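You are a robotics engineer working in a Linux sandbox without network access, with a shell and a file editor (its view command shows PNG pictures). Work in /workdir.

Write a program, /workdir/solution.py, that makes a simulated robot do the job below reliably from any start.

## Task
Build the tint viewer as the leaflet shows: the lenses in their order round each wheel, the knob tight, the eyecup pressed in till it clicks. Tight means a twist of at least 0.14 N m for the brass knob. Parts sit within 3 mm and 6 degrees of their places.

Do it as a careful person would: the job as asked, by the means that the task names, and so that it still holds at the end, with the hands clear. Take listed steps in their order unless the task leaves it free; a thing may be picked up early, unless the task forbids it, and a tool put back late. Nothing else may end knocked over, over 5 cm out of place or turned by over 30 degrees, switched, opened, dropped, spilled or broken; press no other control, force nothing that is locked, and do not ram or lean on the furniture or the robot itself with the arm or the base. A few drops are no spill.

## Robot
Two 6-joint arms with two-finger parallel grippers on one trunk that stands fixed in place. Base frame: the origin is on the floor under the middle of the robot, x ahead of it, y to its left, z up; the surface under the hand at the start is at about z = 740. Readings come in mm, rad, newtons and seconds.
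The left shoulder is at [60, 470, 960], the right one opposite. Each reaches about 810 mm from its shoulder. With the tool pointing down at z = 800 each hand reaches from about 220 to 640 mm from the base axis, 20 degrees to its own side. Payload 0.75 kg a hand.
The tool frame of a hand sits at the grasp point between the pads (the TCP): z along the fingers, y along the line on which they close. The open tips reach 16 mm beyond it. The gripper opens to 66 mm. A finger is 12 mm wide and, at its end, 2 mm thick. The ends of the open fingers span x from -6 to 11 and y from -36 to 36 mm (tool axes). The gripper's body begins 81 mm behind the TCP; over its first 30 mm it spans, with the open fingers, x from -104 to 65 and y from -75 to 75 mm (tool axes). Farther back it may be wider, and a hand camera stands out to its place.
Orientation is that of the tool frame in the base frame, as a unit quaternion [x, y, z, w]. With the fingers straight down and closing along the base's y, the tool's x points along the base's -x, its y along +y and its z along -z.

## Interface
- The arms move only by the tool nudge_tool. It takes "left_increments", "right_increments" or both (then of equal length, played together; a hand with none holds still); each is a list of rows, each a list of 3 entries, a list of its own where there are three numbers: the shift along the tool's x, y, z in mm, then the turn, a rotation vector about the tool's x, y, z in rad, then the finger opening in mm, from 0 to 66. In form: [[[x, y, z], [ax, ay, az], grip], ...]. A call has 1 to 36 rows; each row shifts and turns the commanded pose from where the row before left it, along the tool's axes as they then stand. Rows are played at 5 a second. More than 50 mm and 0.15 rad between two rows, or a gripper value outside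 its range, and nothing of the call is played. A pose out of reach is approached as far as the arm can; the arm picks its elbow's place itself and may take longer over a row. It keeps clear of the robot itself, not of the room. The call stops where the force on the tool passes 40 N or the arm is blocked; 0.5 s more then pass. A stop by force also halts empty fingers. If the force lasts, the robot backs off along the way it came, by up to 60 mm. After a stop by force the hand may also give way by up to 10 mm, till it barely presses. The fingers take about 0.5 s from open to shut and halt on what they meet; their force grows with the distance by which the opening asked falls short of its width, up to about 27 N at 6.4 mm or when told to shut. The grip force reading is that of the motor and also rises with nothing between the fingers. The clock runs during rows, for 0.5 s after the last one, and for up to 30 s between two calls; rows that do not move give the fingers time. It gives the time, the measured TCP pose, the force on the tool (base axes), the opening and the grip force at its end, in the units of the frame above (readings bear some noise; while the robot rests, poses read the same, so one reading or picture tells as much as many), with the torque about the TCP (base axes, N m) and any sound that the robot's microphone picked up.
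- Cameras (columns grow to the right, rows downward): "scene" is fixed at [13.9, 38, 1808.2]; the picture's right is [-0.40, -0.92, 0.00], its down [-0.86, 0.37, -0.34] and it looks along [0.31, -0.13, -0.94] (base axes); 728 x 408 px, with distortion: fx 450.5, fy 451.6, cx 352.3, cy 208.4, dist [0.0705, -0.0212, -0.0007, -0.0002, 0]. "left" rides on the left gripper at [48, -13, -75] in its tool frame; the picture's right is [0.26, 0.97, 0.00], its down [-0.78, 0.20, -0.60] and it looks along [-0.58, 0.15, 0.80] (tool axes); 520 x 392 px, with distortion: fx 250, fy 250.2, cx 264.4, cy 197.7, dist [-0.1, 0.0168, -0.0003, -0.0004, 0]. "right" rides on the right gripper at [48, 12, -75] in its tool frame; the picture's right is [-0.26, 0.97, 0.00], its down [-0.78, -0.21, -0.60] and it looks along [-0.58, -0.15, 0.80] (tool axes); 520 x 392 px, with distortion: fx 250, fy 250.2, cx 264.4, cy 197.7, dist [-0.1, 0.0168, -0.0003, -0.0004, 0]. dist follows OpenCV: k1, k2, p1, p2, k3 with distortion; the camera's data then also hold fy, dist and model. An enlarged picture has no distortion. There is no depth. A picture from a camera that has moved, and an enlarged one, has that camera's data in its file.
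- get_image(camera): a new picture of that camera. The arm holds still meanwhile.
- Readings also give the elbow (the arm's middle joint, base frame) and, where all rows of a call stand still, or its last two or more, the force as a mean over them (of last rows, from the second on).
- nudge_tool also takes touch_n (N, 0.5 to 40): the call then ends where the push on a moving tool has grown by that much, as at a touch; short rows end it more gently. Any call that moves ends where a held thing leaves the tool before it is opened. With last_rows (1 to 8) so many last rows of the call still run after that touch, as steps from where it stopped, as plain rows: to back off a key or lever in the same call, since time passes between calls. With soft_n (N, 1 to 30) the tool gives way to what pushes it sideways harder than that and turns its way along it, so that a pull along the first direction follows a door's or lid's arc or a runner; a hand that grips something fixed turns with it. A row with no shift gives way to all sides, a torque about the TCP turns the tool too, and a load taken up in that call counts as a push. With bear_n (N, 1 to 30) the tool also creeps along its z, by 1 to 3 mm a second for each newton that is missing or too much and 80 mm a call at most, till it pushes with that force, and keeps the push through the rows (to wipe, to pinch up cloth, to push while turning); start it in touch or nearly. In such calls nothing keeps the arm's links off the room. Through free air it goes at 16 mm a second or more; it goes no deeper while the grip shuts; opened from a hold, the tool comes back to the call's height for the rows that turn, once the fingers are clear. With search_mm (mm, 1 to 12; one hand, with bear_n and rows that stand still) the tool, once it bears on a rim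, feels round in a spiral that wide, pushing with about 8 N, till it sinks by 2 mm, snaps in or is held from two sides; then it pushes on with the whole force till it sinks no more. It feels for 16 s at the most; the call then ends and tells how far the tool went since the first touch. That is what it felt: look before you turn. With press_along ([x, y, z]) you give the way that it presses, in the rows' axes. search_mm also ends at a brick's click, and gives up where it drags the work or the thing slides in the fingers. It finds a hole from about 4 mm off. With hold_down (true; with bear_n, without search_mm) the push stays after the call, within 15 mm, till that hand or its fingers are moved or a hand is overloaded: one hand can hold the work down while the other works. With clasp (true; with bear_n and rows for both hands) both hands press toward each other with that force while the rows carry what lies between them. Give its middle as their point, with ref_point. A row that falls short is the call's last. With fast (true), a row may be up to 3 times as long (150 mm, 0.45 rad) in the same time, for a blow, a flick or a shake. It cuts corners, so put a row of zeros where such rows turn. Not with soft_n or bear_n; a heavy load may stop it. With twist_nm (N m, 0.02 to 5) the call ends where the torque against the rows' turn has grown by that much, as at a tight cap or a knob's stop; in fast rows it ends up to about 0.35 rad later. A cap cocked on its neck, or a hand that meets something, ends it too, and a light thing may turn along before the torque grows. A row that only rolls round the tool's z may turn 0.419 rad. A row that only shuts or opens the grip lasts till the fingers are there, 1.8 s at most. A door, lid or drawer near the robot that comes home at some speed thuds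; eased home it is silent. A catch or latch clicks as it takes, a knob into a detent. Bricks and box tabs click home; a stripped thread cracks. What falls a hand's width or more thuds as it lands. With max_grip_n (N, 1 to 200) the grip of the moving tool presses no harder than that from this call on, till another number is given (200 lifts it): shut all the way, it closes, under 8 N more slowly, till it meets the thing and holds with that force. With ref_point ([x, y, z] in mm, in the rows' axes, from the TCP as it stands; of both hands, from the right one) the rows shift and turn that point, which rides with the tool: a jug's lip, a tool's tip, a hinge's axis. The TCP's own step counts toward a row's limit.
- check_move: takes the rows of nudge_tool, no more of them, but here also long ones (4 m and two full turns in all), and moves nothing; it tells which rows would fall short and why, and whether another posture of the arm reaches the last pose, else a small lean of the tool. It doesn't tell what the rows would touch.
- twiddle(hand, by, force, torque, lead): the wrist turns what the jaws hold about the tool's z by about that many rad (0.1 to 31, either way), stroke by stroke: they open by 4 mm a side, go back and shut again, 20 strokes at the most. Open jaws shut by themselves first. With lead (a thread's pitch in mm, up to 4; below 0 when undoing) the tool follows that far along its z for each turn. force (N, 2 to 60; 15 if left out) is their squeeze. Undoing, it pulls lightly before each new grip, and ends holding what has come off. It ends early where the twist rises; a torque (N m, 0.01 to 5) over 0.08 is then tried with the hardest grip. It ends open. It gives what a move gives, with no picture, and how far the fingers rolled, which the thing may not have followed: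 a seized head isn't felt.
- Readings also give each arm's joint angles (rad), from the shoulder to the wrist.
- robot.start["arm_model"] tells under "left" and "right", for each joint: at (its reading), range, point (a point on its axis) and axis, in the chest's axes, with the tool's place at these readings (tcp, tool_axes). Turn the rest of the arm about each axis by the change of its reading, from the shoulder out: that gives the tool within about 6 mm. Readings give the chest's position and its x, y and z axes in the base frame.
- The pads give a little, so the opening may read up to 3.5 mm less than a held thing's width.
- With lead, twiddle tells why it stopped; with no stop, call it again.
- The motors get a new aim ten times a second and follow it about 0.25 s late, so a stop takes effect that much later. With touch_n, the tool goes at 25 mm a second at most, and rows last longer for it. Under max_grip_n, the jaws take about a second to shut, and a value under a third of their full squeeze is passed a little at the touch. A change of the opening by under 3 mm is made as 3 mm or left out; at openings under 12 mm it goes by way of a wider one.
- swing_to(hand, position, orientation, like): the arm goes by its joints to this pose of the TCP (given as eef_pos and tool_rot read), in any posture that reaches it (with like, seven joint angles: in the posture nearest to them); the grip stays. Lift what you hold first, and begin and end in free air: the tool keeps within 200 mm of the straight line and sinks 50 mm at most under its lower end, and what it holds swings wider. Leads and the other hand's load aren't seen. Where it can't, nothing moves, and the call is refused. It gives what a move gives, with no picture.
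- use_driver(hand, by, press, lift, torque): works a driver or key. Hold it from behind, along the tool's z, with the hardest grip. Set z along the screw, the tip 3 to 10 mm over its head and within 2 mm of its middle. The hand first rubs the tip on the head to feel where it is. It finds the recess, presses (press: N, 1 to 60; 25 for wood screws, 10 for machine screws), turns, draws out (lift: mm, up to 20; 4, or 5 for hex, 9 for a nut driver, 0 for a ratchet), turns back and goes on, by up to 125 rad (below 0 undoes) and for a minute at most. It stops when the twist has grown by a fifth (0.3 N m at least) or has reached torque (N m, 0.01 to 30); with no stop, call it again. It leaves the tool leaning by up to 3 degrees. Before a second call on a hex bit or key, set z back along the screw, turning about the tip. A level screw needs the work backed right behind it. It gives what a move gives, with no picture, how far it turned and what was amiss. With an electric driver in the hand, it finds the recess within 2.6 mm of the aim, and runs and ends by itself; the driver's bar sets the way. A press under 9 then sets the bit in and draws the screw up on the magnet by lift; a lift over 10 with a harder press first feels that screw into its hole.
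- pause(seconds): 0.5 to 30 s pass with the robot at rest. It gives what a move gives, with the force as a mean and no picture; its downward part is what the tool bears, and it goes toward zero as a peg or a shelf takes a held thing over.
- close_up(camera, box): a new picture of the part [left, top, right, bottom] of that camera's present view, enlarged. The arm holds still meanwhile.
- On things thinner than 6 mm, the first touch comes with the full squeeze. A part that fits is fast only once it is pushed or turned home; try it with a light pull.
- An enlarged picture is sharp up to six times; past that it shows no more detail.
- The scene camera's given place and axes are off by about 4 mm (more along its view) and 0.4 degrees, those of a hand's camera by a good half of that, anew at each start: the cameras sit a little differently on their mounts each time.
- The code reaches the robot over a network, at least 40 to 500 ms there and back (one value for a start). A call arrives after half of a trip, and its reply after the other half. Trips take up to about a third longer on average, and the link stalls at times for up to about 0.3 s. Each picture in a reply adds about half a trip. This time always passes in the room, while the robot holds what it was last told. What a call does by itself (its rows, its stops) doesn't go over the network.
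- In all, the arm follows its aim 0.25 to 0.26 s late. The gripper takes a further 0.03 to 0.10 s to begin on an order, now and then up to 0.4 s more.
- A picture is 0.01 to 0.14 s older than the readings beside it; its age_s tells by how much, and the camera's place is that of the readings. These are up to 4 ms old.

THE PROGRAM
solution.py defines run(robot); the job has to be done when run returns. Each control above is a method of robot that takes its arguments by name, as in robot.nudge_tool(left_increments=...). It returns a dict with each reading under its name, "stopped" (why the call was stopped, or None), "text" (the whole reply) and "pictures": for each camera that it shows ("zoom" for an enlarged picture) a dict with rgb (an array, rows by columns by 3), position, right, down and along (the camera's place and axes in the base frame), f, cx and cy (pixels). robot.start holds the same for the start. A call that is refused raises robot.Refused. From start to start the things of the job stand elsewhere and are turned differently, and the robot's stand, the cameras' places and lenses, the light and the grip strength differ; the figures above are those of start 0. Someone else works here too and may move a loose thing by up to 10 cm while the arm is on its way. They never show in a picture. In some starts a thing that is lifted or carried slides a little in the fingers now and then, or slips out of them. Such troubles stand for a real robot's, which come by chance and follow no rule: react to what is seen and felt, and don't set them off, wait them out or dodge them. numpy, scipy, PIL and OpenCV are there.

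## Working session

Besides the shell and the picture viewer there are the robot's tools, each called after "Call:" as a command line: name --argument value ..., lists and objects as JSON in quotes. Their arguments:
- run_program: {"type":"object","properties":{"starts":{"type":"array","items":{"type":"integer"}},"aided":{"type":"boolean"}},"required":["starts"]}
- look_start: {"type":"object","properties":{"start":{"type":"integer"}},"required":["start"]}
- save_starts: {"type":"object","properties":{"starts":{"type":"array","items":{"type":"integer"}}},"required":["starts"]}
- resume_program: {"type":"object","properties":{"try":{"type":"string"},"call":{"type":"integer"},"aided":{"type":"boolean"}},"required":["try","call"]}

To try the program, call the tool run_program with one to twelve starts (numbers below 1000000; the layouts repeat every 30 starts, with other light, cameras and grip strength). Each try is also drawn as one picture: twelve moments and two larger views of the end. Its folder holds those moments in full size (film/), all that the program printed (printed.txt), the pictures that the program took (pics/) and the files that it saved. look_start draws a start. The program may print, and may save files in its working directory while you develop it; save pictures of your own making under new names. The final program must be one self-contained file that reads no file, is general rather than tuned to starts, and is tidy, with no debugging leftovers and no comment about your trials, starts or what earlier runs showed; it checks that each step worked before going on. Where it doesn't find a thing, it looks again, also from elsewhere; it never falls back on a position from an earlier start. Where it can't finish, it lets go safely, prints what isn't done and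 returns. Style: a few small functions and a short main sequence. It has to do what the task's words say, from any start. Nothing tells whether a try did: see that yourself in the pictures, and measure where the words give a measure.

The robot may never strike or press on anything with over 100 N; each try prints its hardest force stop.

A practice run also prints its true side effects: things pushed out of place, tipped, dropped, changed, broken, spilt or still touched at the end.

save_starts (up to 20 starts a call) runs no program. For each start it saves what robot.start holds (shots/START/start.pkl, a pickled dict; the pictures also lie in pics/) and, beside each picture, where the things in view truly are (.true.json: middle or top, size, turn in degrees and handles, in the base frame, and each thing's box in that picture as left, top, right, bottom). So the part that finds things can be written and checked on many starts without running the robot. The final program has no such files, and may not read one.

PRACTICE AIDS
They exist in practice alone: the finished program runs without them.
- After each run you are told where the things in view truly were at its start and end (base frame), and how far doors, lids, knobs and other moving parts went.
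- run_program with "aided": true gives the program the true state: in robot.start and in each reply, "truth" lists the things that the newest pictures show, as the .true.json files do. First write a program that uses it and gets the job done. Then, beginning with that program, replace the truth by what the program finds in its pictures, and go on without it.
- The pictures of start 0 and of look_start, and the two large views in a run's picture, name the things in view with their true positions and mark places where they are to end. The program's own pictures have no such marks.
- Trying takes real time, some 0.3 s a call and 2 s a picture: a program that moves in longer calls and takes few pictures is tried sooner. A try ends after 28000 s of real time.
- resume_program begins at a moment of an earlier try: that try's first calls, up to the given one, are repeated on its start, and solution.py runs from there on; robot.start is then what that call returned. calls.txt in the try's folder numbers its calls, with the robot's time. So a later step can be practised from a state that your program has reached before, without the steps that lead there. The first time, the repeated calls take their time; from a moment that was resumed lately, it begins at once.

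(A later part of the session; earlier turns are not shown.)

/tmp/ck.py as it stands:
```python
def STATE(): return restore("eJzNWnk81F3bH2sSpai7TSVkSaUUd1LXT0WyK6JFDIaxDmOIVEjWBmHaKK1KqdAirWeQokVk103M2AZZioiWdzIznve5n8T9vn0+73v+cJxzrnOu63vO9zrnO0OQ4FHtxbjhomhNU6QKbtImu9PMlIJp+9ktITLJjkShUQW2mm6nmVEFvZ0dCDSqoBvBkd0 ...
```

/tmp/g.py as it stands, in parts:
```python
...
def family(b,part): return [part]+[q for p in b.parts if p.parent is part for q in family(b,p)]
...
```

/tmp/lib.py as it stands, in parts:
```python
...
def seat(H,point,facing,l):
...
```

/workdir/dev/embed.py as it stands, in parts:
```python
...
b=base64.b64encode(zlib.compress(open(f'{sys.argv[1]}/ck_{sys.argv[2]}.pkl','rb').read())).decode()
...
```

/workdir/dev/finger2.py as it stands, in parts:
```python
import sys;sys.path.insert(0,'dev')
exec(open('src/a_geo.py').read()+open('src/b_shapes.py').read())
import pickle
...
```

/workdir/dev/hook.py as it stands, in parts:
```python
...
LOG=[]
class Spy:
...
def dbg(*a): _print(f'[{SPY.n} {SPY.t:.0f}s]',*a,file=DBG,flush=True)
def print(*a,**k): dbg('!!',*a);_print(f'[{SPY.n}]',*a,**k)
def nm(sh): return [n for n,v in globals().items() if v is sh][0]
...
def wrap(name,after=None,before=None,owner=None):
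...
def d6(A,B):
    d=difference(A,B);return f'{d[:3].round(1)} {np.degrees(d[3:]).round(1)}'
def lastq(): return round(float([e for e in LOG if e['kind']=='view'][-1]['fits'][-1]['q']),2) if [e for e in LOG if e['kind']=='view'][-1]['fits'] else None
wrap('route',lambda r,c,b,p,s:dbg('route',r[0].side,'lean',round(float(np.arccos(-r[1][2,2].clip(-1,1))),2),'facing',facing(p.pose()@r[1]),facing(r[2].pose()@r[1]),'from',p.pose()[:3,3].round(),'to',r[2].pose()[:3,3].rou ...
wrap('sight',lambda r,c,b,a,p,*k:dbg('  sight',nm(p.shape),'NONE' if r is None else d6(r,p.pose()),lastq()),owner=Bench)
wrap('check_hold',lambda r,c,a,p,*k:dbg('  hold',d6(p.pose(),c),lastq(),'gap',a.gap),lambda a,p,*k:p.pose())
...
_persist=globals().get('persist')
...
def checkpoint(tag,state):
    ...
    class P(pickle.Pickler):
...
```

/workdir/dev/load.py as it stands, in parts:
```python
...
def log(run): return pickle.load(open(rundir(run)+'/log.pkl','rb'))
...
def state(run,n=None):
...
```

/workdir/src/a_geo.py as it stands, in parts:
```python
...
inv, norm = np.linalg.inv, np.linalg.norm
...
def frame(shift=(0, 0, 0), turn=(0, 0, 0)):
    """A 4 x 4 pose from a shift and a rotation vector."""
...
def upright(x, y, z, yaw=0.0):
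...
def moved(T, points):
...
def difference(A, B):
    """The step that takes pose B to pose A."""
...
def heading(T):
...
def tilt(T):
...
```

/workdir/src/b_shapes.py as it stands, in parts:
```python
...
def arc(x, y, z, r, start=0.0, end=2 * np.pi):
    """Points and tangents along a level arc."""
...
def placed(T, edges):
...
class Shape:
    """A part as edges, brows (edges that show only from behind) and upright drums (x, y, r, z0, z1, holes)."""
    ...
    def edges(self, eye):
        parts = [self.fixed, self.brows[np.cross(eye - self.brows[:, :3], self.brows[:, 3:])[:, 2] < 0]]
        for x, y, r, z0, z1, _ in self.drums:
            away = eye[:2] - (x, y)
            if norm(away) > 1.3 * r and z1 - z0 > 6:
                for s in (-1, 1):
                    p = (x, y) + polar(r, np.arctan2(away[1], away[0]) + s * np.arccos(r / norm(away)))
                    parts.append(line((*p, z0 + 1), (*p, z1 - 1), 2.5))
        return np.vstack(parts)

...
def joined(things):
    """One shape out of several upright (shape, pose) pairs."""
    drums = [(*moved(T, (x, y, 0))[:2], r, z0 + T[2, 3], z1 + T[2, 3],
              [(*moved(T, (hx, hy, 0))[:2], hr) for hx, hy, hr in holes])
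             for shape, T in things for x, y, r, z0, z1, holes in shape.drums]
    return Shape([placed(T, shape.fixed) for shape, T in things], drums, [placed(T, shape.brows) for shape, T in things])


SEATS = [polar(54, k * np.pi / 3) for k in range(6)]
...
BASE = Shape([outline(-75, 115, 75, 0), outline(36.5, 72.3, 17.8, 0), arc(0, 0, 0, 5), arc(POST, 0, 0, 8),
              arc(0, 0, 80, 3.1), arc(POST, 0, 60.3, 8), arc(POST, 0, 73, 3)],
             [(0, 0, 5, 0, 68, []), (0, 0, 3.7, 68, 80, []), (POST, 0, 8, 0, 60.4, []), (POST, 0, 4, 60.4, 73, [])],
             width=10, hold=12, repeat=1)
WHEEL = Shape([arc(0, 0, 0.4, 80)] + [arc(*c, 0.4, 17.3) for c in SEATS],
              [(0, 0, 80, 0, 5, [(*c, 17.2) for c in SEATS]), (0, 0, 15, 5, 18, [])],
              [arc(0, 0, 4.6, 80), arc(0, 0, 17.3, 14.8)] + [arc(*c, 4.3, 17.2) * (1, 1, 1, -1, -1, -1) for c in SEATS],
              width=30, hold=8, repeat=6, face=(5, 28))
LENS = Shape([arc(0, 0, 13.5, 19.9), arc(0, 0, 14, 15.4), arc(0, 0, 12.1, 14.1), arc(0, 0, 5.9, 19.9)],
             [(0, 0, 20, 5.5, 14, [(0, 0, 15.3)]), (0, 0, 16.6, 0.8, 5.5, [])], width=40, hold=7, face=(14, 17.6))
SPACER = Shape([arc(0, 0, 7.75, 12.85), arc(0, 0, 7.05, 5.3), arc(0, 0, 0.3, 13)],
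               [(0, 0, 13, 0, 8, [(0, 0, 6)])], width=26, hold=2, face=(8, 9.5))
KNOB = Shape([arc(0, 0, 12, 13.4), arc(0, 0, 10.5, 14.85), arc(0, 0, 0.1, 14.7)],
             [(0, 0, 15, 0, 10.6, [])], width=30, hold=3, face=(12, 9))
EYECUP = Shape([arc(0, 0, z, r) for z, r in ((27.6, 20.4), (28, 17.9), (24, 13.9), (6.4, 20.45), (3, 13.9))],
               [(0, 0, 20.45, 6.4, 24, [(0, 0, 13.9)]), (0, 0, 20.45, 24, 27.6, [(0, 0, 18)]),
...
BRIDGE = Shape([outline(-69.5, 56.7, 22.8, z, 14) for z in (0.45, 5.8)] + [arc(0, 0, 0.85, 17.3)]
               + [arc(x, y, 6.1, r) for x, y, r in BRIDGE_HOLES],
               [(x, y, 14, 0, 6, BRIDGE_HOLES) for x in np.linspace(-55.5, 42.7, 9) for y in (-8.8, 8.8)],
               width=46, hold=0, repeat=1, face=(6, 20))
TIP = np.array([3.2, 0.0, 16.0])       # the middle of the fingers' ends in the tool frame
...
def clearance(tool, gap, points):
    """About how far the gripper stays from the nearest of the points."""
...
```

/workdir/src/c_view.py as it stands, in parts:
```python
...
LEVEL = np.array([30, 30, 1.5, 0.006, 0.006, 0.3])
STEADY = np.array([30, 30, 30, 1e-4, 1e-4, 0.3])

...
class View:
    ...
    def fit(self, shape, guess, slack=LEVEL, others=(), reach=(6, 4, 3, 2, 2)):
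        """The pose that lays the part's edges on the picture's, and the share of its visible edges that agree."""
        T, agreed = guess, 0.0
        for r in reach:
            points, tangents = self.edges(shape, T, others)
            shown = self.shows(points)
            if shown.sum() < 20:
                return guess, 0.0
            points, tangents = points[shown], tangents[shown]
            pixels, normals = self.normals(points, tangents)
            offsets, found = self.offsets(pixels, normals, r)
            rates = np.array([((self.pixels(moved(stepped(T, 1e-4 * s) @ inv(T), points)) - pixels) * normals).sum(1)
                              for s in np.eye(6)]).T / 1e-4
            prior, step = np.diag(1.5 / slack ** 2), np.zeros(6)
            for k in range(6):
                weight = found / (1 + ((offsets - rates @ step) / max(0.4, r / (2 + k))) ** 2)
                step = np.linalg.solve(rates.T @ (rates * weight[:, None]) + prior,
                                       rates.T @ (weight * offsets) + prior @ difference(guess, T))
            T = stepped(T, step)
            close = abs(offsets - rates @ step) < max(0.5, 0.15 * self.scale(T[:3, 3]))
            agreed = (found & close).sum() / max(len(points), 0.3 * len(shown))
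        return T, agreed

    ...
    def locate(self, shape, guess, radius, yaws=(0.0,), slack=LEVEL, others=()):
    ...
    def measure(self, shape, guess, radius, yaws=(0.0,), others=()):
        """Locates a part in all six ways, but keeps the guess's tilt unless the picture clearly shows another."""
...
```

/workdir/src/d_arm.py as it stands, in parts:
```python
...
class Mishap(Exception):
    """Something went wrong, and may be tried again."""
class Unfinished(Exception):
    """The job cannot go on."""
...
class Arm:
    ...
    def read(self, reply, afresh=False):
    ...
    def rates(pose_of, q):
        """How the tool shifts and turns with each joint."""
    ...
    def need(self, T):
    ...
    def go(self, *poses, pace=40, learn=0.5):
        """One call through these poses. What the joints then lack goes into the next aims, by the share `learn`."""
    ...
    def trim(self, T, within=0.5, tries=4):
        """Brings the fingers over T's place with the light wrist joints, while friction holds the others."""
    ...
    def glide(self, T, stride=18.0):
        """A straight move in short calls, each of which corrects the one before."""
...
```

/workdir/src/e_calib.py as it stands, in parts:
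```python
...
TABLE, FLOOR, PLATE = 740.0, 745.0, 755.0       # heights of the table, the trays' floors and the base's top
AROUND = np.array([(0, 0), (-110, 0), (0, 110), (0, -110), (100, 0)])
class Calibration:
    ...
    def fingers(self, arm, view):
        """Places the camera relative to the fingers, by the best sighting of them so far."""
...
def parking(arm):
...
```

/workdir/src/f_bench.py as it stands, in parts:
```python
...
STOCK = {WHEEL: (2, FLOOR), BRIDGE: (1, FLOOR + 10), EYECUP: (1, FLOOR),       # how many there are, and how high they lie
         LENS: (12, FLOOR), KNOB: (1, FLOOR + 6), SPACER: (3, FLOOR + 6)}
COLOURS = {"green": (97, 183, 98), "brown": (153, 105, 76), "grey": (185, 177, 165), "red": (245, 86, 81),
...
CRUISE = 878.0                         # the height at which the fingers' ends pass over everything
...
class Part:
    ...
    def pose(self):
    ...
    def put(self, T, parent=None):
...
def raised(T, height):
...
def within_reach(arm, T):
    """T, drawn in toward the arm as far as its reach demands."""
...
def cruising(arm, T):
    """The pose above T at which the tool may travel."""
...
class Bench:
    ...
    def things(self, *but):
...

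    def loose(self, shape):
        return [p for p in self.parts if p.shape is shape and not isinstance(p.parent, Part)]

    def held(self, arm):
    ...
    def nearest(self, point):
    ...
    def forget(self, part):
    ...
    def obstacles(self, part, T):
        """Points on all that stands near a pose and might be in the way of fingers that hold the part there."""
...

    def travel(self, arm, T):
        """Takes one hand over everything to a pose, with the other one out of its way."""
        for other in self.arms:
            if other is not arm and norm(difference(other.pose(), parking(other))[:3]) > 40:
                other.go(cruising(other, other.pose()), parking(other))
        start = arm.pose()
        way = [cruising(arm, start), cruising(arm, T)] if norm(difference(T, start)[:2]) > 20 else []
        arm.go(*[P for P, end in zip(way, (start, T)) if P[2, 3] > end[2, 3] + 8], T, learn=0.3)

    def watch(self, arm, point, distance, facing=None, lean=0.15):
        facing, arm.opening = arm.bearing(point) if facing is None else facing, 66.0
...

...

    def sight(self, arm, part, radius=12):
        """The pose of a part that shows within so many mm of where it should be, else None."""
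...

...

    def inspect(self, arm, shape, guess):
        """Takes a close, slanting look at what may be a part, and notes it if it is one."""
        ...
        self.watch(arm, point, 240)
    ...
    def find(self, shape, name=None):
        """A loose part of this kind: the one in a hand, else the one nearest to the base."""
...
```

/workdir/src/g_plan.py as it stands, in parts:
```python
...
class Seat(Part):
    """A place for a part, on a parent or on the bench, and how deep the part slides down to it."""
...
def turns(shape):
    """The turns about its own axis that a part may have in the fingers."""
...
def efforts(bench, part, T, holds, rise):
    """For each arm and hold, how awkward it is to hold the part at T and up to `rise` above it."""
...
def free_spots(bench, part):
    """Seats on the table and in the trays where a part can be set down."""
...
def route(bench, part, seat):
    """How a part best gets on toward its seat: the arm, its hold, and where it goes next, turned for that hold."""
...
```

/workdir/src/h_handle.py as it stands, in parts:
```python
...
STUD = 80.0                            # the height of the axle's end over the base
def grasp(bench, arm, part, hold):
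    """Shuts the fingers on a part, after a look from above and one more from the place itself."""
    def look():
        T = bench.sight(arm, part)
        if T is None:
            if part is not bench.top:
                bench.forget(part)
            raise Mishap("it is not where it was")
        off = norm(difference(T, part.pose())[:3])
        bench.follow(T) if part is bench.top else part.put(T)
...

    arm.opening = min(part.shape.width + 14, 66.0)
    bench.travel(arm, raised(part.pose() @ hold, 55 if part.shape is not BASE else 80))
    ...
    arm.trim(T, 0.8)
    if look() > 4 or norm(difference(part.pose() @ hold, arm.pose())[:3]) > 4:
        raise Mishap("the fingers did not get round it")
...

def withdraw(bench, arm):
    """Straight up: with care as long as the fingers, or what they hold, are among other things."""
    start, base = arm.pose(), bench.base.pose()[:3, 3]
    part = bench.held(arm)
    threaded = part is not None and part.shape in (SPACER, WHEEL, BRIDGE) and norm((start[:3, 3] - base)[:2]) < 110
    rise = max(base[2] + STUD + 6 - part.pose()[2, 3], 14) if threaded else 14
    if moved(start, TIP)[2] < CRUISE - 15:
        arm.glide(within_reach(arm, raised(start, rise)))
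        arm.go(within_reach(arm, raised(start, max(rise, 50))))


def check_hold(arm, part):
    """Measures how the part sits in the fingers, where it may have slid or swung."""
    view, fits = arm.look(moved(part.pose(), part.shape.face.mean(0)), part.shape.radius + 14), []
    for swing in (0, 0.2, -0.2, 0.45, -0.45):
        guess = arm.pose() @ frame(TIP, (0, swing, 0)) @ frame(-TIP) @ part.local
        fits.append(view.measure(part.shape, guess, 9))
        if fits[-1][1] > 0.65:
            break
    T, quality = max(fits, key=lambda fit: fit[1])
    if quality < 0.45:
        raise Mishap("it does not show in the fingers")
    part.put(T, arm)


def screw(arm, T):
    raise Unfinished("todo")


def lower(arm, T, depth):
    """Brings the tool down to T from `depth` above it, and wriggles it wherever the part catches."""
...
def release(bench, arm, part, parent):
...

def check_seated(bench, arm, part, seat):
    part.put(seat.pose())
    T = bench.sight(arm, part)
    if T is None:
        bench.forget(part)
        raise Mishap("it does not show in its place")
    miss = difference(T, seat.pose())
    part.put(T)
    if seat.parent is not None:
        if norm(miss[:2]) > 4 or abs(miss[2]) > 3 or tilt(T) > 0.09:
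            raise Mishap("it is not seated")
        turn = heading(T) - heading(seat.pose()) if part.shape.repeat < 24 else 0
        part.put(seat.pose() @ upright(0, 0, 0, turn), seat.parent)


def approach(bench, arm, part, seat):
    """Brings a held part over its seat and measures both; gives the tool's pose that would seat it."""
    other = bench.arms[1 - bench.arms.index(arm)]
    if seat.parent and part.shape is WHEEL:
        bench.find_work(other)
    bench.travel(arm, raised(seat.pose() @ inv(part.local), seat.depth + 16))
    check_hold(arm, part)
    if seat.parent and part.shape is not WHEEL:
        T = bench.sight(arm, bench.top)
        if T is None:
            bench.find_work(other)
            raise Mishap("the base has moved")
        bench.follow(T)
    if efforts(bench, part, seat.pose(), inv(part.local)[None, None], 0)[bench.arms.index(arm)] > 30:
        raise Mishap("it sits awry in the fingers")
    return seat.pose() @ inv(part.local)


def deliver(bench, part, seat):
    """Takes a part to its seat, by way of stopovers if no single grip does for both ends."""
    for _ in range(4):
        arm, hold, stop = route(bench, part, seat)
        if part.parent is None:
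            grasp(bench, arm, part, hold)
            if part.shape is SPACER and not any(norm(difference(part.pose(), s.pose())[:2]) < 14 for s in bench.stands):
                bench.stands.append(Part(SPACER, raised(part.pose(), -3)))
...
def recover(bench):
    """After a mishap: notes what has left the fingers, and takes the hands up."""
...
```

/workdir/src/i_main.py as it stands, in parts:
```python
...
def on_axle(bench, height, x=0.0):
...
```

View /workdir/v/a.png

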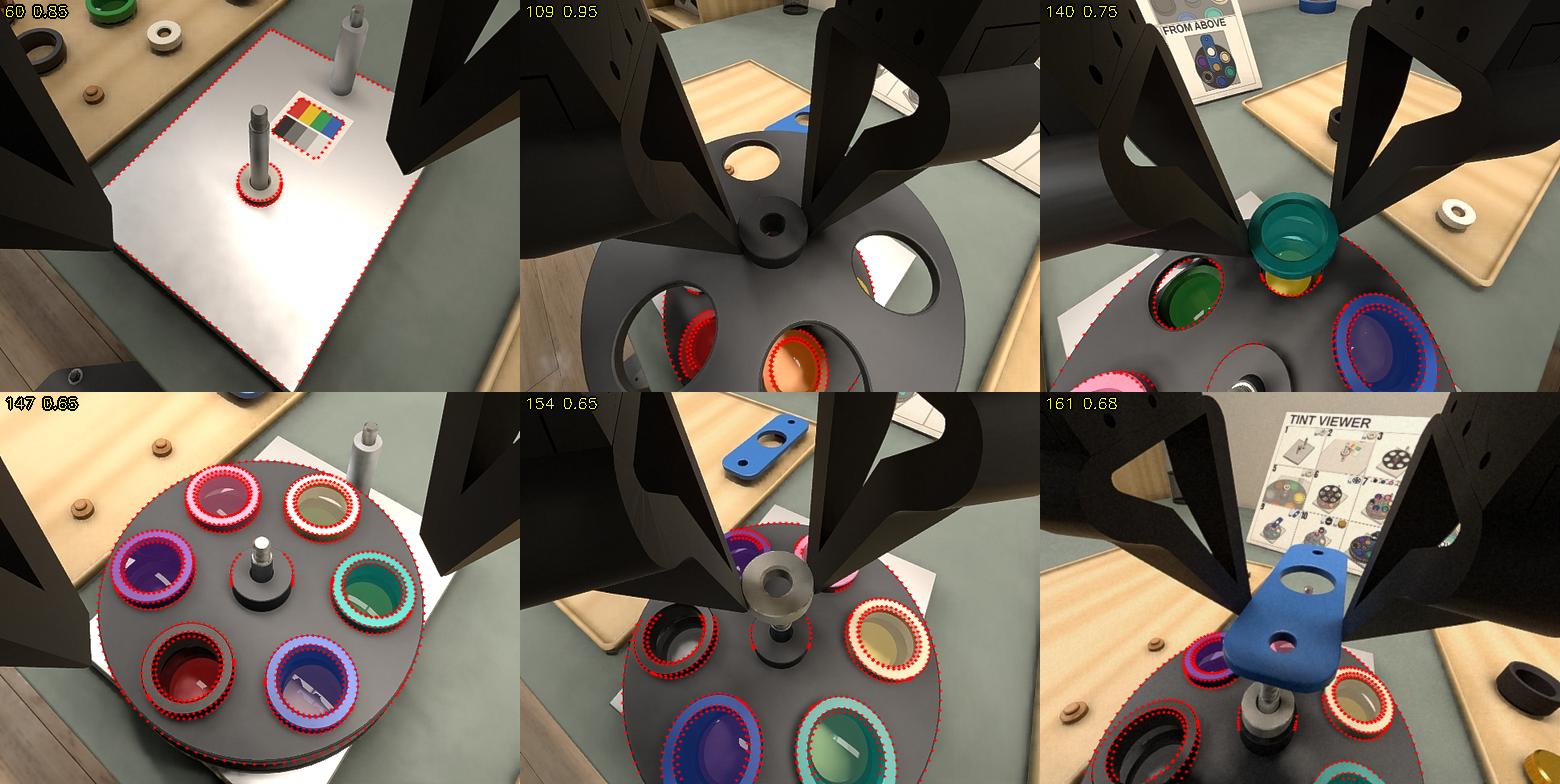

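```bash
cd /workdir && ls runs/019_start3 | head -40 | tr '\n' ' '; sed -n '3p;460p' runs/019_start3/calls.txt | cut -c1-700; ls runs | tr '\n' ' '
```

```text
calls.txt ck_137.pkl ck_171.pkl ck_205.pkl ck_227.pkl ck_253.pkl ck_281.pkl ck_307.pkl ck_335.pkl ck_360.pkl ck_385.pkl ck_39.pkl ck_416.pkl ck_471.pkl ck_512.pkl ck_535.pkl ck_565.pkl ck_592.pkl ck_620.pkl ck_646.pkl ck_671.pkl ck_696.pkl ck_92.pkl dbg.txt film film.png log.pkl pics printed.txt solution.py 3 6.6 s nudge_tool
460 654.8 s nudge_tool
002_start0 003_start0 004_start0 005_start1 005_start9 006_start9 007_start9 008_start9 009_start9 010_start9 011_start18 011_start9 012_start3 013_start3 014_start3 015_start0 015_start17 016_start0 017_start0 018_start1 018_start10 018_start13 018_start18 019_start3 
```

```bash
cd /workdir && python3 - <<'E'
def sub(p,a,b,cnt=1):
    s=open(p).read();assert s.count(a)>=1,(p,a);open(p,'w').write(s.replace(a,b) if cnt==0 else s.replace(a,b,cnt))
def between(p,a,b,new):
    s=open(p).read();i=s.index(a);j=s.index(b,i) if b else len(s);open(p,'w').write(s[:i]+new+s[j:])
sub('src/b_shapes.py','''    return Shape([placed(T, shape.fixed) for shape, T in things], drums, [placed(T, shape.brows) for shape, T in things])''',
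'''    edges, brows = zip(*[(placed(T, shape.fixed), placed(T, shape.brows)) for shape, T in things])
    return Shape(edges, drums, brows, repeat=things[0][0].repeat)''')
sub('src/c_view.py','''STEADY =''','''UPRIGHT = np.array([30, 30, 5, 0.006, 0.006, 0.3])
STEADY =''')
sub('src/c_view.py','''        T, agreed = guess, 0.0
''','''        T, agreed, enough = guess, 0.0, min(0.4 * len(self.edges(shape, guess)[0]), 120)
''')
sub('src/c_view.py',"max(len(points), 0.3 * len(shown))","max(len(points), enough)")
f='src/f_bench.py'
sub(f,'''    def loose(self, shape):''','''    def family(self, part):
        """A part and all that rides on it."""
        return [part] + [kin for p in self.parts if p.parent is part for kin in self.family(p)]

    def whole(self, part):
        return joined([(p.shape, inv(part.pose()) @ p.pose()) for p in self.family(part)])

    def loose(self, shape):''')
between(f,'    def sight(self','    def inspect(','''    def sight(self, arm, part):
        """Measures a part that is about where it should be, and tells whether it is."""
        T, shape, others = part.pose(), part.shape, self.things(*self.family(part))
        view = arm.look(moved(T, shape.face.mean(0)), shape.radius + 12)
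        if part is self.top:
            T, quality = view.locate(self.whole(part), T, 12, (-0.06, 0, 0.06), UPRIGHT, others)
        else:
            T, quality = view.measure(shape, T, 12, others=others)
        if quality > 0.5:
            self.follow(T) if part is self.top else part.put(T)
        return quality > 0.5

    def follow(self, T):
        """Moves the whole assembly to where its top part was seen."""
        was = self.top.pose()
        self.base.put(frame(T[:3, 3] - was[:3, 3]) @ self.base.pose())
        self.top.put(upright(*T[:3, 3], heading(T)), self.top.parent)

    def find_post(self, arm):
        """Measures how the base is turned under the wheels."""
        base, top = self.base.pose(), self.top.pose()
        T, quality = arm.look().locate(BASE, base, 3, np.arange(-0.2, 0.21, 0.025), UPRIGHT, self.things(self.base))
        if quality > 0.5:
            self.base.put(upright(*base[:3, 3], heading(T)))
            self.top.put(top, self.top.parent)

    def find_work(self, arm):
        """Finds the assembly with an empty hand, also if someone has moved it."""
        point = self.top.pose()[:3, 3]
        for shift in [None, *AROUND]:
            if shift is not None:
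                self.watch(arm, point + (*shift, 0), 400, lean=0.0)
                T, quality = arm.look().spot(self.whole(self.base), self.base.pose(), 130)
                if quality < 0.4:
                    continue
                self.base.put(upright(*T[:2, 3], PLATE, heading(T)))
            self.watch(arm, self.top.pose()[:3, 3], 270, lean=0.0)
            if self.sight(arm, self.top):
                return self.top.shape is WHEEL and self.find_post(arm)
        raise Unfinished("the base is nowhere to be seen")

''')
h='src/h_handle.py'
between(h,'    def look():','    arm.opening = min(part','''    def look():
        if not bench.sight(arm, part):
            if part is not bench.top:
                bench.forget(part)
            raise Mishap("it is not where it was")

''')
sub(h,'''    if look() > 4 or norm(''','''    look()
    if norm(''')
between(h,'def check_hold','def lower','''def check_hold(arm, part):
    """Measures how the part sits in the fingers, where it may have slid or swung; tells whether it shows there."""
    view, fits = arm.look(moved(part.pose(), part.shape.face.mean(0)), part.shape.radius + 14), []
    for swing in sorted(np.arange(-10, 11) * min(0.12, 4 / part.shape.radius), key=abs):
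        guess = arm.pose() @ frame(TIP, (0, swing, 0)) @ frame(-TIP) @ part.local
        fits.append(view.measure(part.shape, guess, 9))
        if fits[-1][1] > 0.68:
            break
    T, quality = max(fits, key=lambda fit: fit[1])
    if quality > 0.5:
        part.put(T, arm)
    return quality > 0.5


def screw(arm, T):
    raise Unfinished("todo")


''')
between(h,'def check_seated','def deliver','''def check_seated(bench, arm, part, seat):
    part.put(seat.pose())
    if not bench.sight(arm, part):
        bench.forget(part)
        raise Mishap("it does not show in its place")
    T = part.pose()
    miss = difference(T, seat.pose())
    if seat.parent is not None:
        if norm(miss[:2]) > 4 or abs(miss[2]) > 3 or tilt(T) > 0.09:
            raise Mishap("it is not seated")
        turn = heading(T) - heading(seat.pose()) if part.shape is WHEEL else 0
        part.put(seat.pose() @ upright(0, 0, 0, turn), seat.parent)


def put_aside(bench, arm, part):
    """Sets a held part down gently on the handiest free spot, however it may sit in the fingers."""
    holds = (turns(part.shape) @ inv(part.local))[None]
    choices = [(efforts(bench, part, spot.pose(), holds, 55)[bench.arms.index(arm), 0], spot.pose())
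               for spot in free_spots(bench, part)]
    costs, T = min(choices, key=lambda choice: choice[0].min())
    bench.travel(arm, raised(T @ holds[0, costs.argmin()], 40))
    arm.glide(T @ holds[0, costs.argmin()], 8)
    release(bench, arm, part, None)
    bench.forget(part)


def approach(bench, arm, part, seat):
    """Brings a held part over its seat and measures both; gives the tool's pose that would seat it."""
    def hover():
        bench.travel(arm, raised(seat.pose() @ inv(part.local), seat.depth + 16))

    hover()
    if not check_hold(arm, part):
        put_aside(bench, arm, part)
        raise Mishap("it does not show in the fingers")
    if seat.parent and not bench.sight(arm, bench.top):
        bench.find_work(bench.arms[1 - bench.arms.index(arm)])
        hover()
        bench.sight(arm, bench.top)
    if efforts(bench, part, seat.pose(), inv(part.local)[None, None], 0)[bench.arms.index(arm)] > 30:
        raise Mishap("it sits awry in the fingers")
    return seat.pose() @ inv(part.local)


''')
d='dev/hook.py'
sub(d,"def lastq(): return round(float([e for e in LOG if e['kind']=='view'][-1]['fits'][-1]['q']),2) if [e for e in LOG if e['kind']=='view'][-1]['fits'] else None",
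"def lastq(): return round(float(max([f['q'] for f in [e for e in LOG if e['kind']=='view'][-1]['fits']]+[0])),2)")
sub(d,"wrap('sight',lambda r,c,b,a,p,*k:dbg('  sight',nm(p.shape),'NONE' if r is None else d6(r,p.pose()),lastq()),owner=Bench)",
"""wrap('sight',lambda r,c,b,a,p,*k:dbg('  sight',nm(p.shape),'NONE' if not r else d6(p.pose(),c),lastq()),lambda b,a,p:p.pose(),owner=Bench)
wrap('find_post',lambda r,c,b,a:dbg('  post',d6(b.base.pose(),c),lastq()),lambda b,a:b.base.pose(),owner=Bench)
def _pl(r,c,a,*k,**kw): LOG.append(dict(kind='play',n=SPY.n,side=a.side,aim=a.aim.copy(),q=a.q.copy(),pose=a.pose(),force=a.force,torque=np.array(r[a.side+'_torque']),J=a.rates(a.nominal,a.q)))
wrap('play',_pl,owner=Arm)""")
E
cat > /tmp/t.py <<'E'
def test(robot):
    bench,res=STATE()
    bench.find_work(bench.arms[1])
    bridge=_persist(bench,"bridge",fit,BRIDGE,on_axle(bench,61,54))
    checkpoint('bridge done',(bench,res+[bridge]))
    knob=bench.find(KNOB);seat=Seat(bridge,upright(-54,0,6),13)
    arm,hold,stop=route(bench,knob,seat);grasp(bench,arm,knob,hold);withdraw(bench,arm)
    T=approach(bench,arm,knob,stop);checkpoint('knob over',(bench,res+[bridge],arm,knob,T,stop))
    other=bench.arms[1-bench.arms.index(arm)]
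    arm.glide(raised(T,18));arm.trim(raised(T,18));arm.look(moved(knob.pose(),(0,0,0)),30)
    for h in (15,13,11,9,7,5):
        arm.go(raised(T,h),pace=10,learn=0.3);dbg('knob',h,d6(arm.pose(),T),arm.force)
    arm.look(moved(knob.pose(),(0,0,0)),30)
    checkpoint('knob on',(bench,res+[bridge],arm,knob,T,stop))
    for k in range(4):
        r=robot.twiddle(hand=arm.side,by=20,force=20,torque=0.22,lead=1.25);arm.read(r,True)
        dbg('twiddle',d6(arm.pose(),T),arm.force,r[arm.side+'_torque'],{x:y for x,y in r.items() if not x.startswith(('left','right','chest','text','pictures'))});arm.look(moved(knob.pose(),(0,0,0)),30)
E
python3 dev/embed.py runs/019_start3 696; python3 dev/build.py dev/hook.py /tmp/ck.py /tmp/t.py
```

```text
1246 lines
```

Call:
resume_program --try "019_start3" --call 696

```text
start 3: the program ran to its end; ended at 1071 s after 45 calls; force stops 0; side effects: none; picture: runs/020_start3/film.png
truly, at the start (base frame, mm): tint viewer base middle [520.0, -65.0, 787.0], turned -84.0 degrees; white spacer middle [339.0, 84.0, 755.0], turned -90.0 degrees; white spacer middle [409.0, 84.0, 755.0], turned -90.0 degrees; white spacer middle [339.0, -244.0, 755.0], turned -90.0 degrees; lens wheel middle [533.0, 230.0, 754.0], turned -90.0 degrees; red tint lens middle [407.0, -374.0, 752.0], turned -90.0 degrees; orange tint lens middle [337.0, 282.0, 752.0], turned -90.0 degrees; yellow tint lens middle [337.0, -306.0, 752.0], turned -90.0 degrees; green tint lens middle [407.0, 146.0, 752.0], turned -90.0 degrees; brown tint lens middle [337.0, 214.0, 752.0], turned -90.0 degrees; grey tint lens middle [399.0, -452.0, 752.0], turned 118.0 degrees; lens wheel middle [533.0, -390.0, 754.0], turned -90.0 degrees; blue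 tint lens middle [407.0, 282.0, 752.0], turned -90.0 degrees; teal tint lens middle [337.0, -442.0, 752.0], turned -90.0 degrees; cream tint lens middle [407.0, 214.0, 752.0], turned -90.0 degrees; pink tint lens middle [407.0, -306.0, 752.0], turned -90.0 degrees
truly, at the end (base frame, mm): tint viewer base middle [376.0, -54.0, 787.0], turned -87.0 degrees; white spacer middle [356.0, -55.0, 760.0], turned -83.0 degrees; white spacer middle [356.0, -55.0, 786.0], turned -116.0 degrees; lens wheel middle [356.0, -55.0, 773.0], turned -85.0 degrees; orange tint lens middle [333.0, -104.0, 771.0], turned 19.0 degrees; yellow tint lens middle [387.0, -99.0, 771.0], turned 2.0 degrees; green tint lens middle [410.0, -50.0, 771.0], turned -25.0 degrees; brown tint lens middle [379.0, -6.0, 771.0], turned -12.0 degrees; grey tint lens middle [325.0, -11.0, 771.0], turned -147.0 degrees; lens wheel middle [356.0, -55.0, 799.0], turned -88.0 degrees; blue tint lens middle [302.0, -58.0, 797.0], turned -155.0 degrees; teal tint lens middle [331.0, -103.0, 797.0], turned -180.0 degrees; cream tint lens middle [385.0, -101.0, 797.0], turned -166.0 degrees; pink tint lens middle [409.0, -53.0, 797.0], turned -111.0 degrees; purple tint lens middle [381.0, -7.0, 797.0], turned -25.0 degrees; black tint lens middle [327.0, -9.0, 797.0], turned -105.0 degrees
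[741] ne 1102, in approach
    hover()
    ~~~~~^^
  File "solution.py", line 1100, in hover
    bench.travel(arm, raised(seat.pose() @ inv(part.local), seat.depth + 16))
    ~~~~~~~~~~~~^^^^^^^^^^^^^^^^^^^^^^^^^^^^^^^^^^^^^^^^^^^^^^^^^^^^^^^^^^^^^
  File "solution.py", line 761, in travel
    arm.go(*[P for P, end in zip(way, (start, T)) if P[2, 3] > end[2, 3] + 8], T, learn=0.3)
    ~~~~~~^^^^^^^^^^^^^^^^^^^^^^^^^^^^^^^^^^^^^^^^^^^^^^^^^^^^^^^^^^^^^^^^^^^^^^^^^^^^^^^^^^
  File "solution.py", line 1290, in g
    r=f(*a,**k)
  File "solution.py", line 489, in go
    reply = self.play(rows)
  File "solution.py", line 1290, in g
    r=f(*a,**k)
  File "solution.py", line 474, in play
    raise Mishap(f"the {self.side} arm stopped: {reply['stopped']}")
<run_path>.Mishap: the right arm stopped: stopped in row 5 (right hand): the held thing left the tool; the commanded pose is now the measured one

[741] real 71 s, cpu 7 s
```

```bash
cd /workdir && cut -c1-220 runs/020_start3/dbg.txt | head -50; ls runs/020_start3
```

```text
[698 1009s]   sight WHEEL [-0.4 -0.  -0.6] [ 0.   0.  -1.7] 0.65
[699 1009s]   post [0. 0. 0.] [ 0.   0.  -0.2] 0.77
[699 1009s] route left lean 0.4 facing 0 3 from [550.  84. 756.] to [410. -52. 817.] 
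[702 1020s]   sight BRIDGE [-2.3  0.3  0.2] [0.  0.  0.2] 0.69
[707 1026s]   trim 0 [-0.3 -0.3 -0.4] [ 0.2  0.  -0. ]
[708 1026s]   sight BRIDGE [ 0.6  0.  -1.1] [ 0.2 -0.9 -0.1] 0.81
[709 1028s]   grip 0 gap 45.4 [0.7 0.4 0.1] [-0.  -0.1  0.1]
[713 1034s]   hold [ 0.4  0.3 -1.2] [0.2 0.1 0.9] 0.78 gap 45.4
[714 1034s]   sight WHEEL [-0.8  0.5  0.4] [0.  0.  0.1] 0.68
[719 1040s]   trim 4 [ 0.6 -0.3  8.1] [ 0.6  0.1 -0.1]
[723 1045s]   lower 22>23.3(1.8) 16>17.6(1.9) 10>9.9(0.2) 4>4.3(0.8) -2>0.0(0.9) | [ 0.9 -0.1  0. ] [-0.2 -0.1  0.1]
[724 1047s]   grip 55 gap 55.4 [-0.  0. -0.] [-0.  -0.   0.1]
[727 1050s]   sight BRIDGE [ 0.6 -0.3 -0. ] [-0.  0. -0.] 0.77
[727 1050s] == checkpoint bridge done
[727 1050s] route right lean 0.0 facing 30 48 from [ 409. -244.  751.] to [356. -55. 823.] 
[730 1058s]   sight KNOB [-0.3 -0.7 -0.5] [ 0. -0. -0.] 0.91
[736 1065s]   trim 1 [-0.5 -0.1  0.5] [ 0.1  0.1 -0.1]
[737 1065s]   sight KNOB [ 0.3  0.1 -0.3] [0. 0. 0.] 0.87
[738 1066s]   grip 0 gap 29.2 [ 0.1  0.2 -0.1] [0.  0.  0.2]
[741 1071s]   STOP nudge_tool stopped in row 5 (right hand): the held thing left the tool; the commanded pose is now the measured one
[741 1071s]   TEXT heard: thud ['heard', 'stopped in row 5 (right hand)']
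[741 1071s]   TEXT stopped in row 5 (right hand): the held thing left the tool; the commanded pose is now the measured one ['heard', 'stopped in row 5 (right hand)']
[741 1071s] !! ne 1102, in approach
    hover()
    ~~~~~^^
  File "solution.py", line 1100, in hover
    bench.travel(arm, raised(seat.pose() @ inv(part.local), seat.depth + 16))
    ~~~~~~~~~~~~^^^^^^^^^^^^^^^^^^^^^^^^^^^^^^^^^^^^^^^^^^^^^^^^^^^^^^^^^^^^^
  File "solution.py", line 761, in travel
    arm.go(*[P for P, end in zip(way, (start, T)) if P[2, 3] > end[2, 3] + 8], T, learn=0.3)
    ~~~~~~^^^^^^^^^^^^^^^^^^^^^^^^^^^^^^^^^^^^^^^^^^^^^^^^^^^^^^^^^^^^^^^^^^^^^^^^^^^^^^^^^^
  File "solution.py", line 1290, in g
    r=f(*a,**k)
  File "solution.py", line 489, in go
    reply = self.play(rows)
  File "solution.py", line 1290, in g
    r=f(*a,**k)
  File "solution.py", line 474, in play
    raise Mishap(f"the {self.side} arm stopped: {reply['stopped']}")
<run_path>.Mishap: the right arm stopped: stopped in row 5 (right hand): the held thing left the tool; the commanded pose is now the measured one

[741 1071s] !! real 71 s, cpu 7 s
calls.txt
ck_727.pkl
dbg.txt
film
film.png
log.pkl
pics
printed.txt
solution.py
```

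View /workdir/runs/020_start3/film.png

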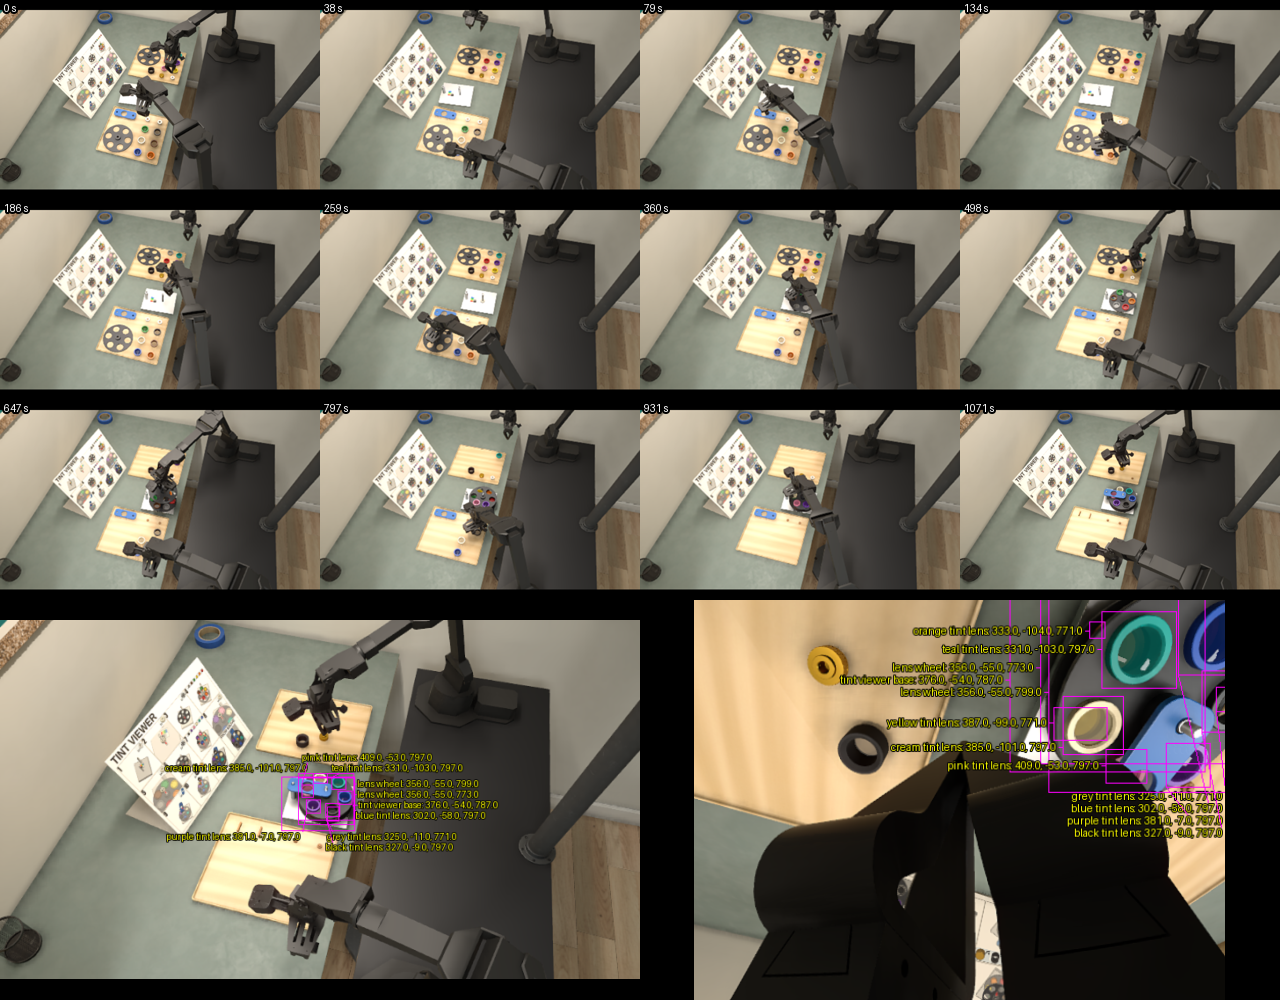

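```bash
cd /workdir && ls runs/020_start3/film runs/020_start3/pics | tr '\n' ' ' | cut -c1-900; python3 - <<'E'
exec(open('/workdir/dev/load.py').read())
L=log('020_start3')
for e in L:
    if e['kind']=='call' and 737<=e['n'] and 't' in e['r']:
        r=e['r'];print(e['n'],e['name'],e['args'],r['t'],r['right_eef_pos'],r['right_finger_gap'],r['right_finger_force'],r.get('heard'))
E
```

```text
runs/020_start3/film: 00_0s.png 01_38s.png 02_79s.png 03_134s.png 04_186s.png 05_259s.png 06_360s.png 07_498s.png 08_647s.png 09_797s.png 10_931s.png 11_1071s.png  runs/020_start3/pics: 754_zoom.json 754_zoom.png 756_zoom.json 756_zoom.png 757_zoom.json 757_zoom.png 760_zoom.json 760_zoom.png 766_zoom.json 766_zoom.png 772_zoom.json 772_zoom.png 773_zoom.json 773_zoom.png 786_zoom.json 786_zoom.png 789_zoom.json 789_zoom.png 796_zoom.json 796_zoom.png 
738 nudge_tool {'right_increments': 3} 1066.5 [408.5, -241.9, 768.5] 29.2 33.6 None
739 nudge_tool {'right_increments': 4} 1067.9 [409.2, -241.4, 782.9] 29.2 32.6 None
740 nudge_tool {'right_increments': 3} 1069.1 [406.4, -243.8, 816.6] 29.2 33.2 None
741 nudge_tool {'right_increments': 13} 1071.1 [402.4, -191.9, 901.0] 0.0 25.5 thud
```

```bash
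cd /workdir && python3 - <<'E'
import cv2,numpy as np
a=cv2.imread('runs/020_start3/film.png');print(a.shape)
k=cv2.resize(a[630:700,790:870],(640,560),interpolation=cv2.INTER_CUBIC)
ims=[cv2.imread(f'runs/020_start3/pics/{n}_zoom.png')[::-1,::-1] for n in (773,786,789,796)]
ims=[cv2.resize(i,(372,280)) for i in ims]
cv2.imwrite('v/a.png',np.hstack([k,np.vstack([np.hstack(ims[:2]),np.hstack(ims[2:])])]))
E
```

```text
(1000, 1280, 3)
```

View /workdir/v/a.png

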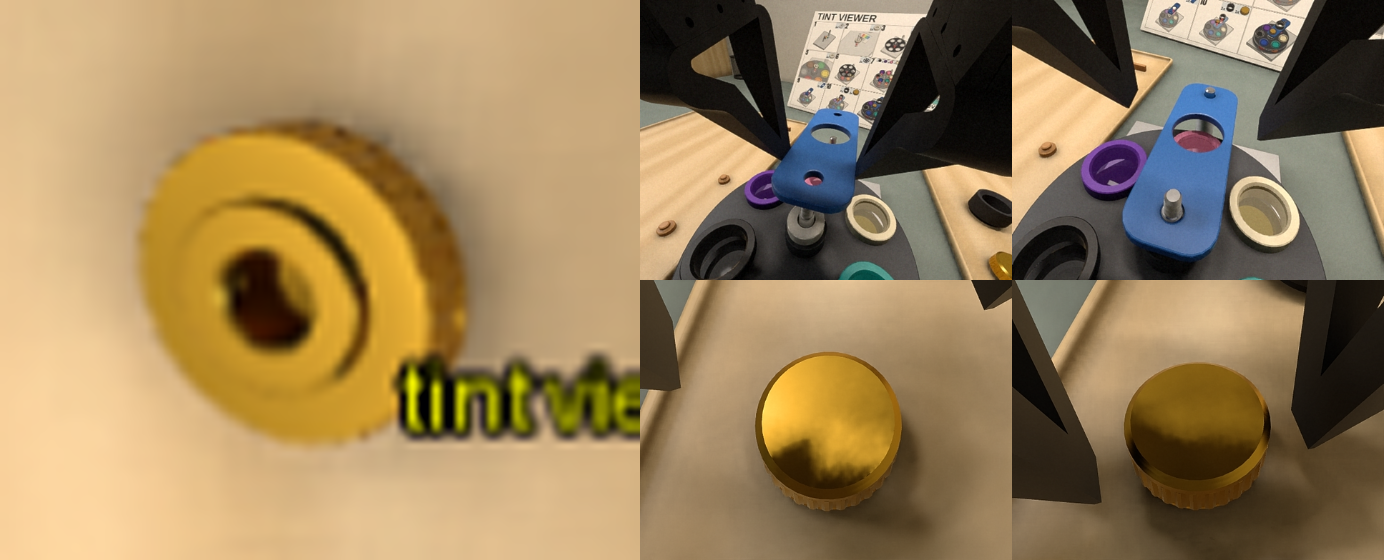

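```bash
cd /workdir && cat > dev/ed.py <<'E'
def sub(p,a,b,cnt=1):
    p='/workdir/'+p;s=open(p).read();assert s.count(a)>=1,(p,a);open(p,'w').write(s.replace(a,b) if cnt==0 else s.replace(a,b,cnt))
def between(p,a,b,new):
    p='/workdir/'+p;s=open(p).read();i=s.index(a);j=s.index(b,i) if b else len(s);open(p,'w').write(s[:i]+new+s[j:])
A,B,C,D,E,F,G,H,I='src/a_geo.py src/b_shapes.py src/c_view.py src/d_arm.py src/e_calib.py src/f_bench.py src/g_plan.py src/h_handle.py src/i_main.py'.split();HOOK='dev/hook.py'
E
python3 - <<'E'
exec(open('/workdir/dev/ed.py').read())
between(B,'KNOB = Shape(','EYECUP = Shape(','''KNOB = Shape([arc(0, 0, z, r) for z, r in ((18, 13.4), (16.5, 14.85), (6.1, 14.7), (0, 8.8), (0, 4.4))],
             [(0, 0, 15, 6, 16.6, []), (0, 0, 8.8, 0, 6, [])], width=30, hold=9, face=(18, 9))
''')
sub(F,"KNOB: (1, FLOOR + 6)","KNOB: (1, FLOOR)")
between(F,'    def travel(self','    def watch(','''    def lowest(self, arm, part, T):
        """The lowest pose over T at which a held part and the hand stay well clear of everything."""
        points, own = self.obstacles(part, T @ part.local), moved(T @ part.local, part.shape.skin)
        under = points[norm(points[:, :2] - own[:, :2].mean(0), axis=1) < part.shape.radius + 12, 2]
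        T = raised(T, under.max(initial=FLOOR) + 14 - own[:, 2].min())
        while clearance(T, part.shape.width + 10, points) < 8:
            T = raised(T, 8)
        return T

    def low_way(self, arm, part, T):
        """Poses by which a held part gets to T no higher than need be, so that it would not fall far."""
        n = int(max(norm(difference(T, arm.pose())[:2]) / 60, 1)) + 1
        path = arm.pose(np.linspace(arm.q, arm.need(T), 3 * n + 1))
        heights = [self.lowest(arm, part, raised(P, -100))[2, 3] for P in path]
        way = [raised(P, max(heights[max(k - 3, 0):k + 4]) - P[2, 3]) for k, P in enumerate(path) if k % 3 == 0]
        return [within_reach(arm, P) for P in way]

    def travel(self, arm, T):
        """Takes one hand over everything to a pose, with the other one out of its way."""
        for other in self.arms:
            if other is not arm and norm(difference(other.pose(), parking(other))[:3]) > 40:
                other.go(cruising(other, other.pose()), parking(other))
        start, part, way = arm.pose(), self.held(arm), []
        if norm(difference(T, start)[:2]) > 20:
            way = self.low_way(arm, part, T) if part else [cruising(arm, start), cruising(arm, T)]
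            way = way[int(way[0][2, 3] < start[2, 3] + 8):len(way) - int(way[-1][2, 3] < T[2, 3] + 8)]
        arm.go(*way, T, pace=30 if part else 40, learn=0.3)

''')
between(H,'def withdraw','def check_hold','''def withdraw(bench, arm):
    """Straight up: with care as long as the fingers, or what they hold, are among other things."""
    start, base = arm.pose(), bench.base.pose()[:3, 3]
    part, rise = bench.held(arm), 16
    if part and norm((part.pose()[:3, 3] - base)[:2]) < (70 if part.shape is BRIDGE else 10):
        rise = max(base[2] + STUD + 6 - part.pose()[2, 3], rise)
    if moved(start, TIP)[2] < CRUISE - 15:
        arm.glide(within_reach(arm, raised(start, rise)))
        if not part:
            arm.go(within_reach(arm, raised(start, 50)))


''')
E
cat > /tmp/t.py <<'E'
def test(robot):
    bench,res=STATE();bridge=res[-1]
    knob=bench.find(KNOB);knob.put(raised(knob.pose(),-6));seat=Seat(bridge,upright(-54,0,6),13)
    for k in range(3):
        try:
            knob=bench.find(KNOB)
            arm,hold,stop=route(bench,knob,seat);grasp(bench,arm,knob,hold);withdraw(bench,arm)
            T=approach(bench,arm,knob,stop);break
        except Mishap as m: print(m);recover(bench)
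    checkpoint('knob over',(bench,res,arm,knob,T,stop))
    arm.glide(raised(T,17));arm.trim(raised(T,17));arm.look(moved(knob.pose(),(0,0,0)),30)
    for h in (14,12,10,8,6,4):
        arm.go(raised(T,h),pace=10,learn=0.3);dbg('knob',h,d6(arm.pose(),T),arm.force)
    arm.look(moved(knob.pose(),(0,0,0)),30)
    checkpoint('knob on',(bench,res,arm,knob,T,stop))
    for k in range(4):
        r=robot.twiddle(hand=arm.side,by=20,force=20,torque=0.22,lead=1.25);arm.read(r,True)
        dbg('twiddle',d6(arm.pose(),T),arm.force,r[arm.side+'_torque'],{x:y for x,y in r.items() if not x.startswith(('left','right','chest','text','pictures'))});arm.look(moved(knob.pose(),(0,0,0)),30)
E
python3 - <<'E'
exec(open('/workdir/dev/load.py').read())
import time
for n,shape in ((227,LENS),(565,LENS),(416,WHEEL),(671,SPACER)):
    b,res=state('019_start3',n);arm=b.arms[1];part=[p for p in b.loose(shape) if b.nearest(p.pose()[:3,3]) is arm][0]
    seat=Seat(b.top,upright(*SEATS[3],0),6) if shape is LENS else on_axle(b,35)
    arm,hold,stop=route(b,part,seat);arm.q=arm.need(raised(part.pose()@hold,16));part.put(raised(part.pose(),16),arm)
    T=raised(stop.pose()@inv(part.local),stop.depth+16);t=time.time();way=b.low_way(arm,part,T)
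    print(round(time.time()-t,2),[(P@part.local)[:3,3].round().astype(int).tolist() for P in [arm.pose()]+way+[T]])
E
python3 dev/embed.py runs/020_start3 727; python3 dev/build.py dev/hook.py /tmp/ck.py /tmp/t.py
```

```text
0.02 [[398, -452, 761], [398, -452, 773], [423, -405, 773], [439, -353, 787], [447, -296, 787], [444, -236, 787], [430, -176, 793], [406, -117, 850], [372, -61, 850], [328, -10, 850], [328, -10, 788]]
0.01 [[336, -442, 761], [336, -442, 758], [363, -396, 758], [380, -342, 781], [386, -284, 782], [380, -223, 810], [362, -161, 810], [331, -102, 810], [331, -102, 813]]
0.02 [[533, -391, 761], [533, -391, 788], [527, -337, 788], [514, -284, 788], [495, -232, 788], [469, -182, 842], [437, -135, 849], [400, -93, 849], [357, -54, 849], [357, -54, 851]]
0.02 [[340, -243, 768], [340, -243, 766], [357, -194, 809], [366, -145, 818], [366, -98, 849], [357, -54, 849], [357, -54, 851]]
1266 lines
```

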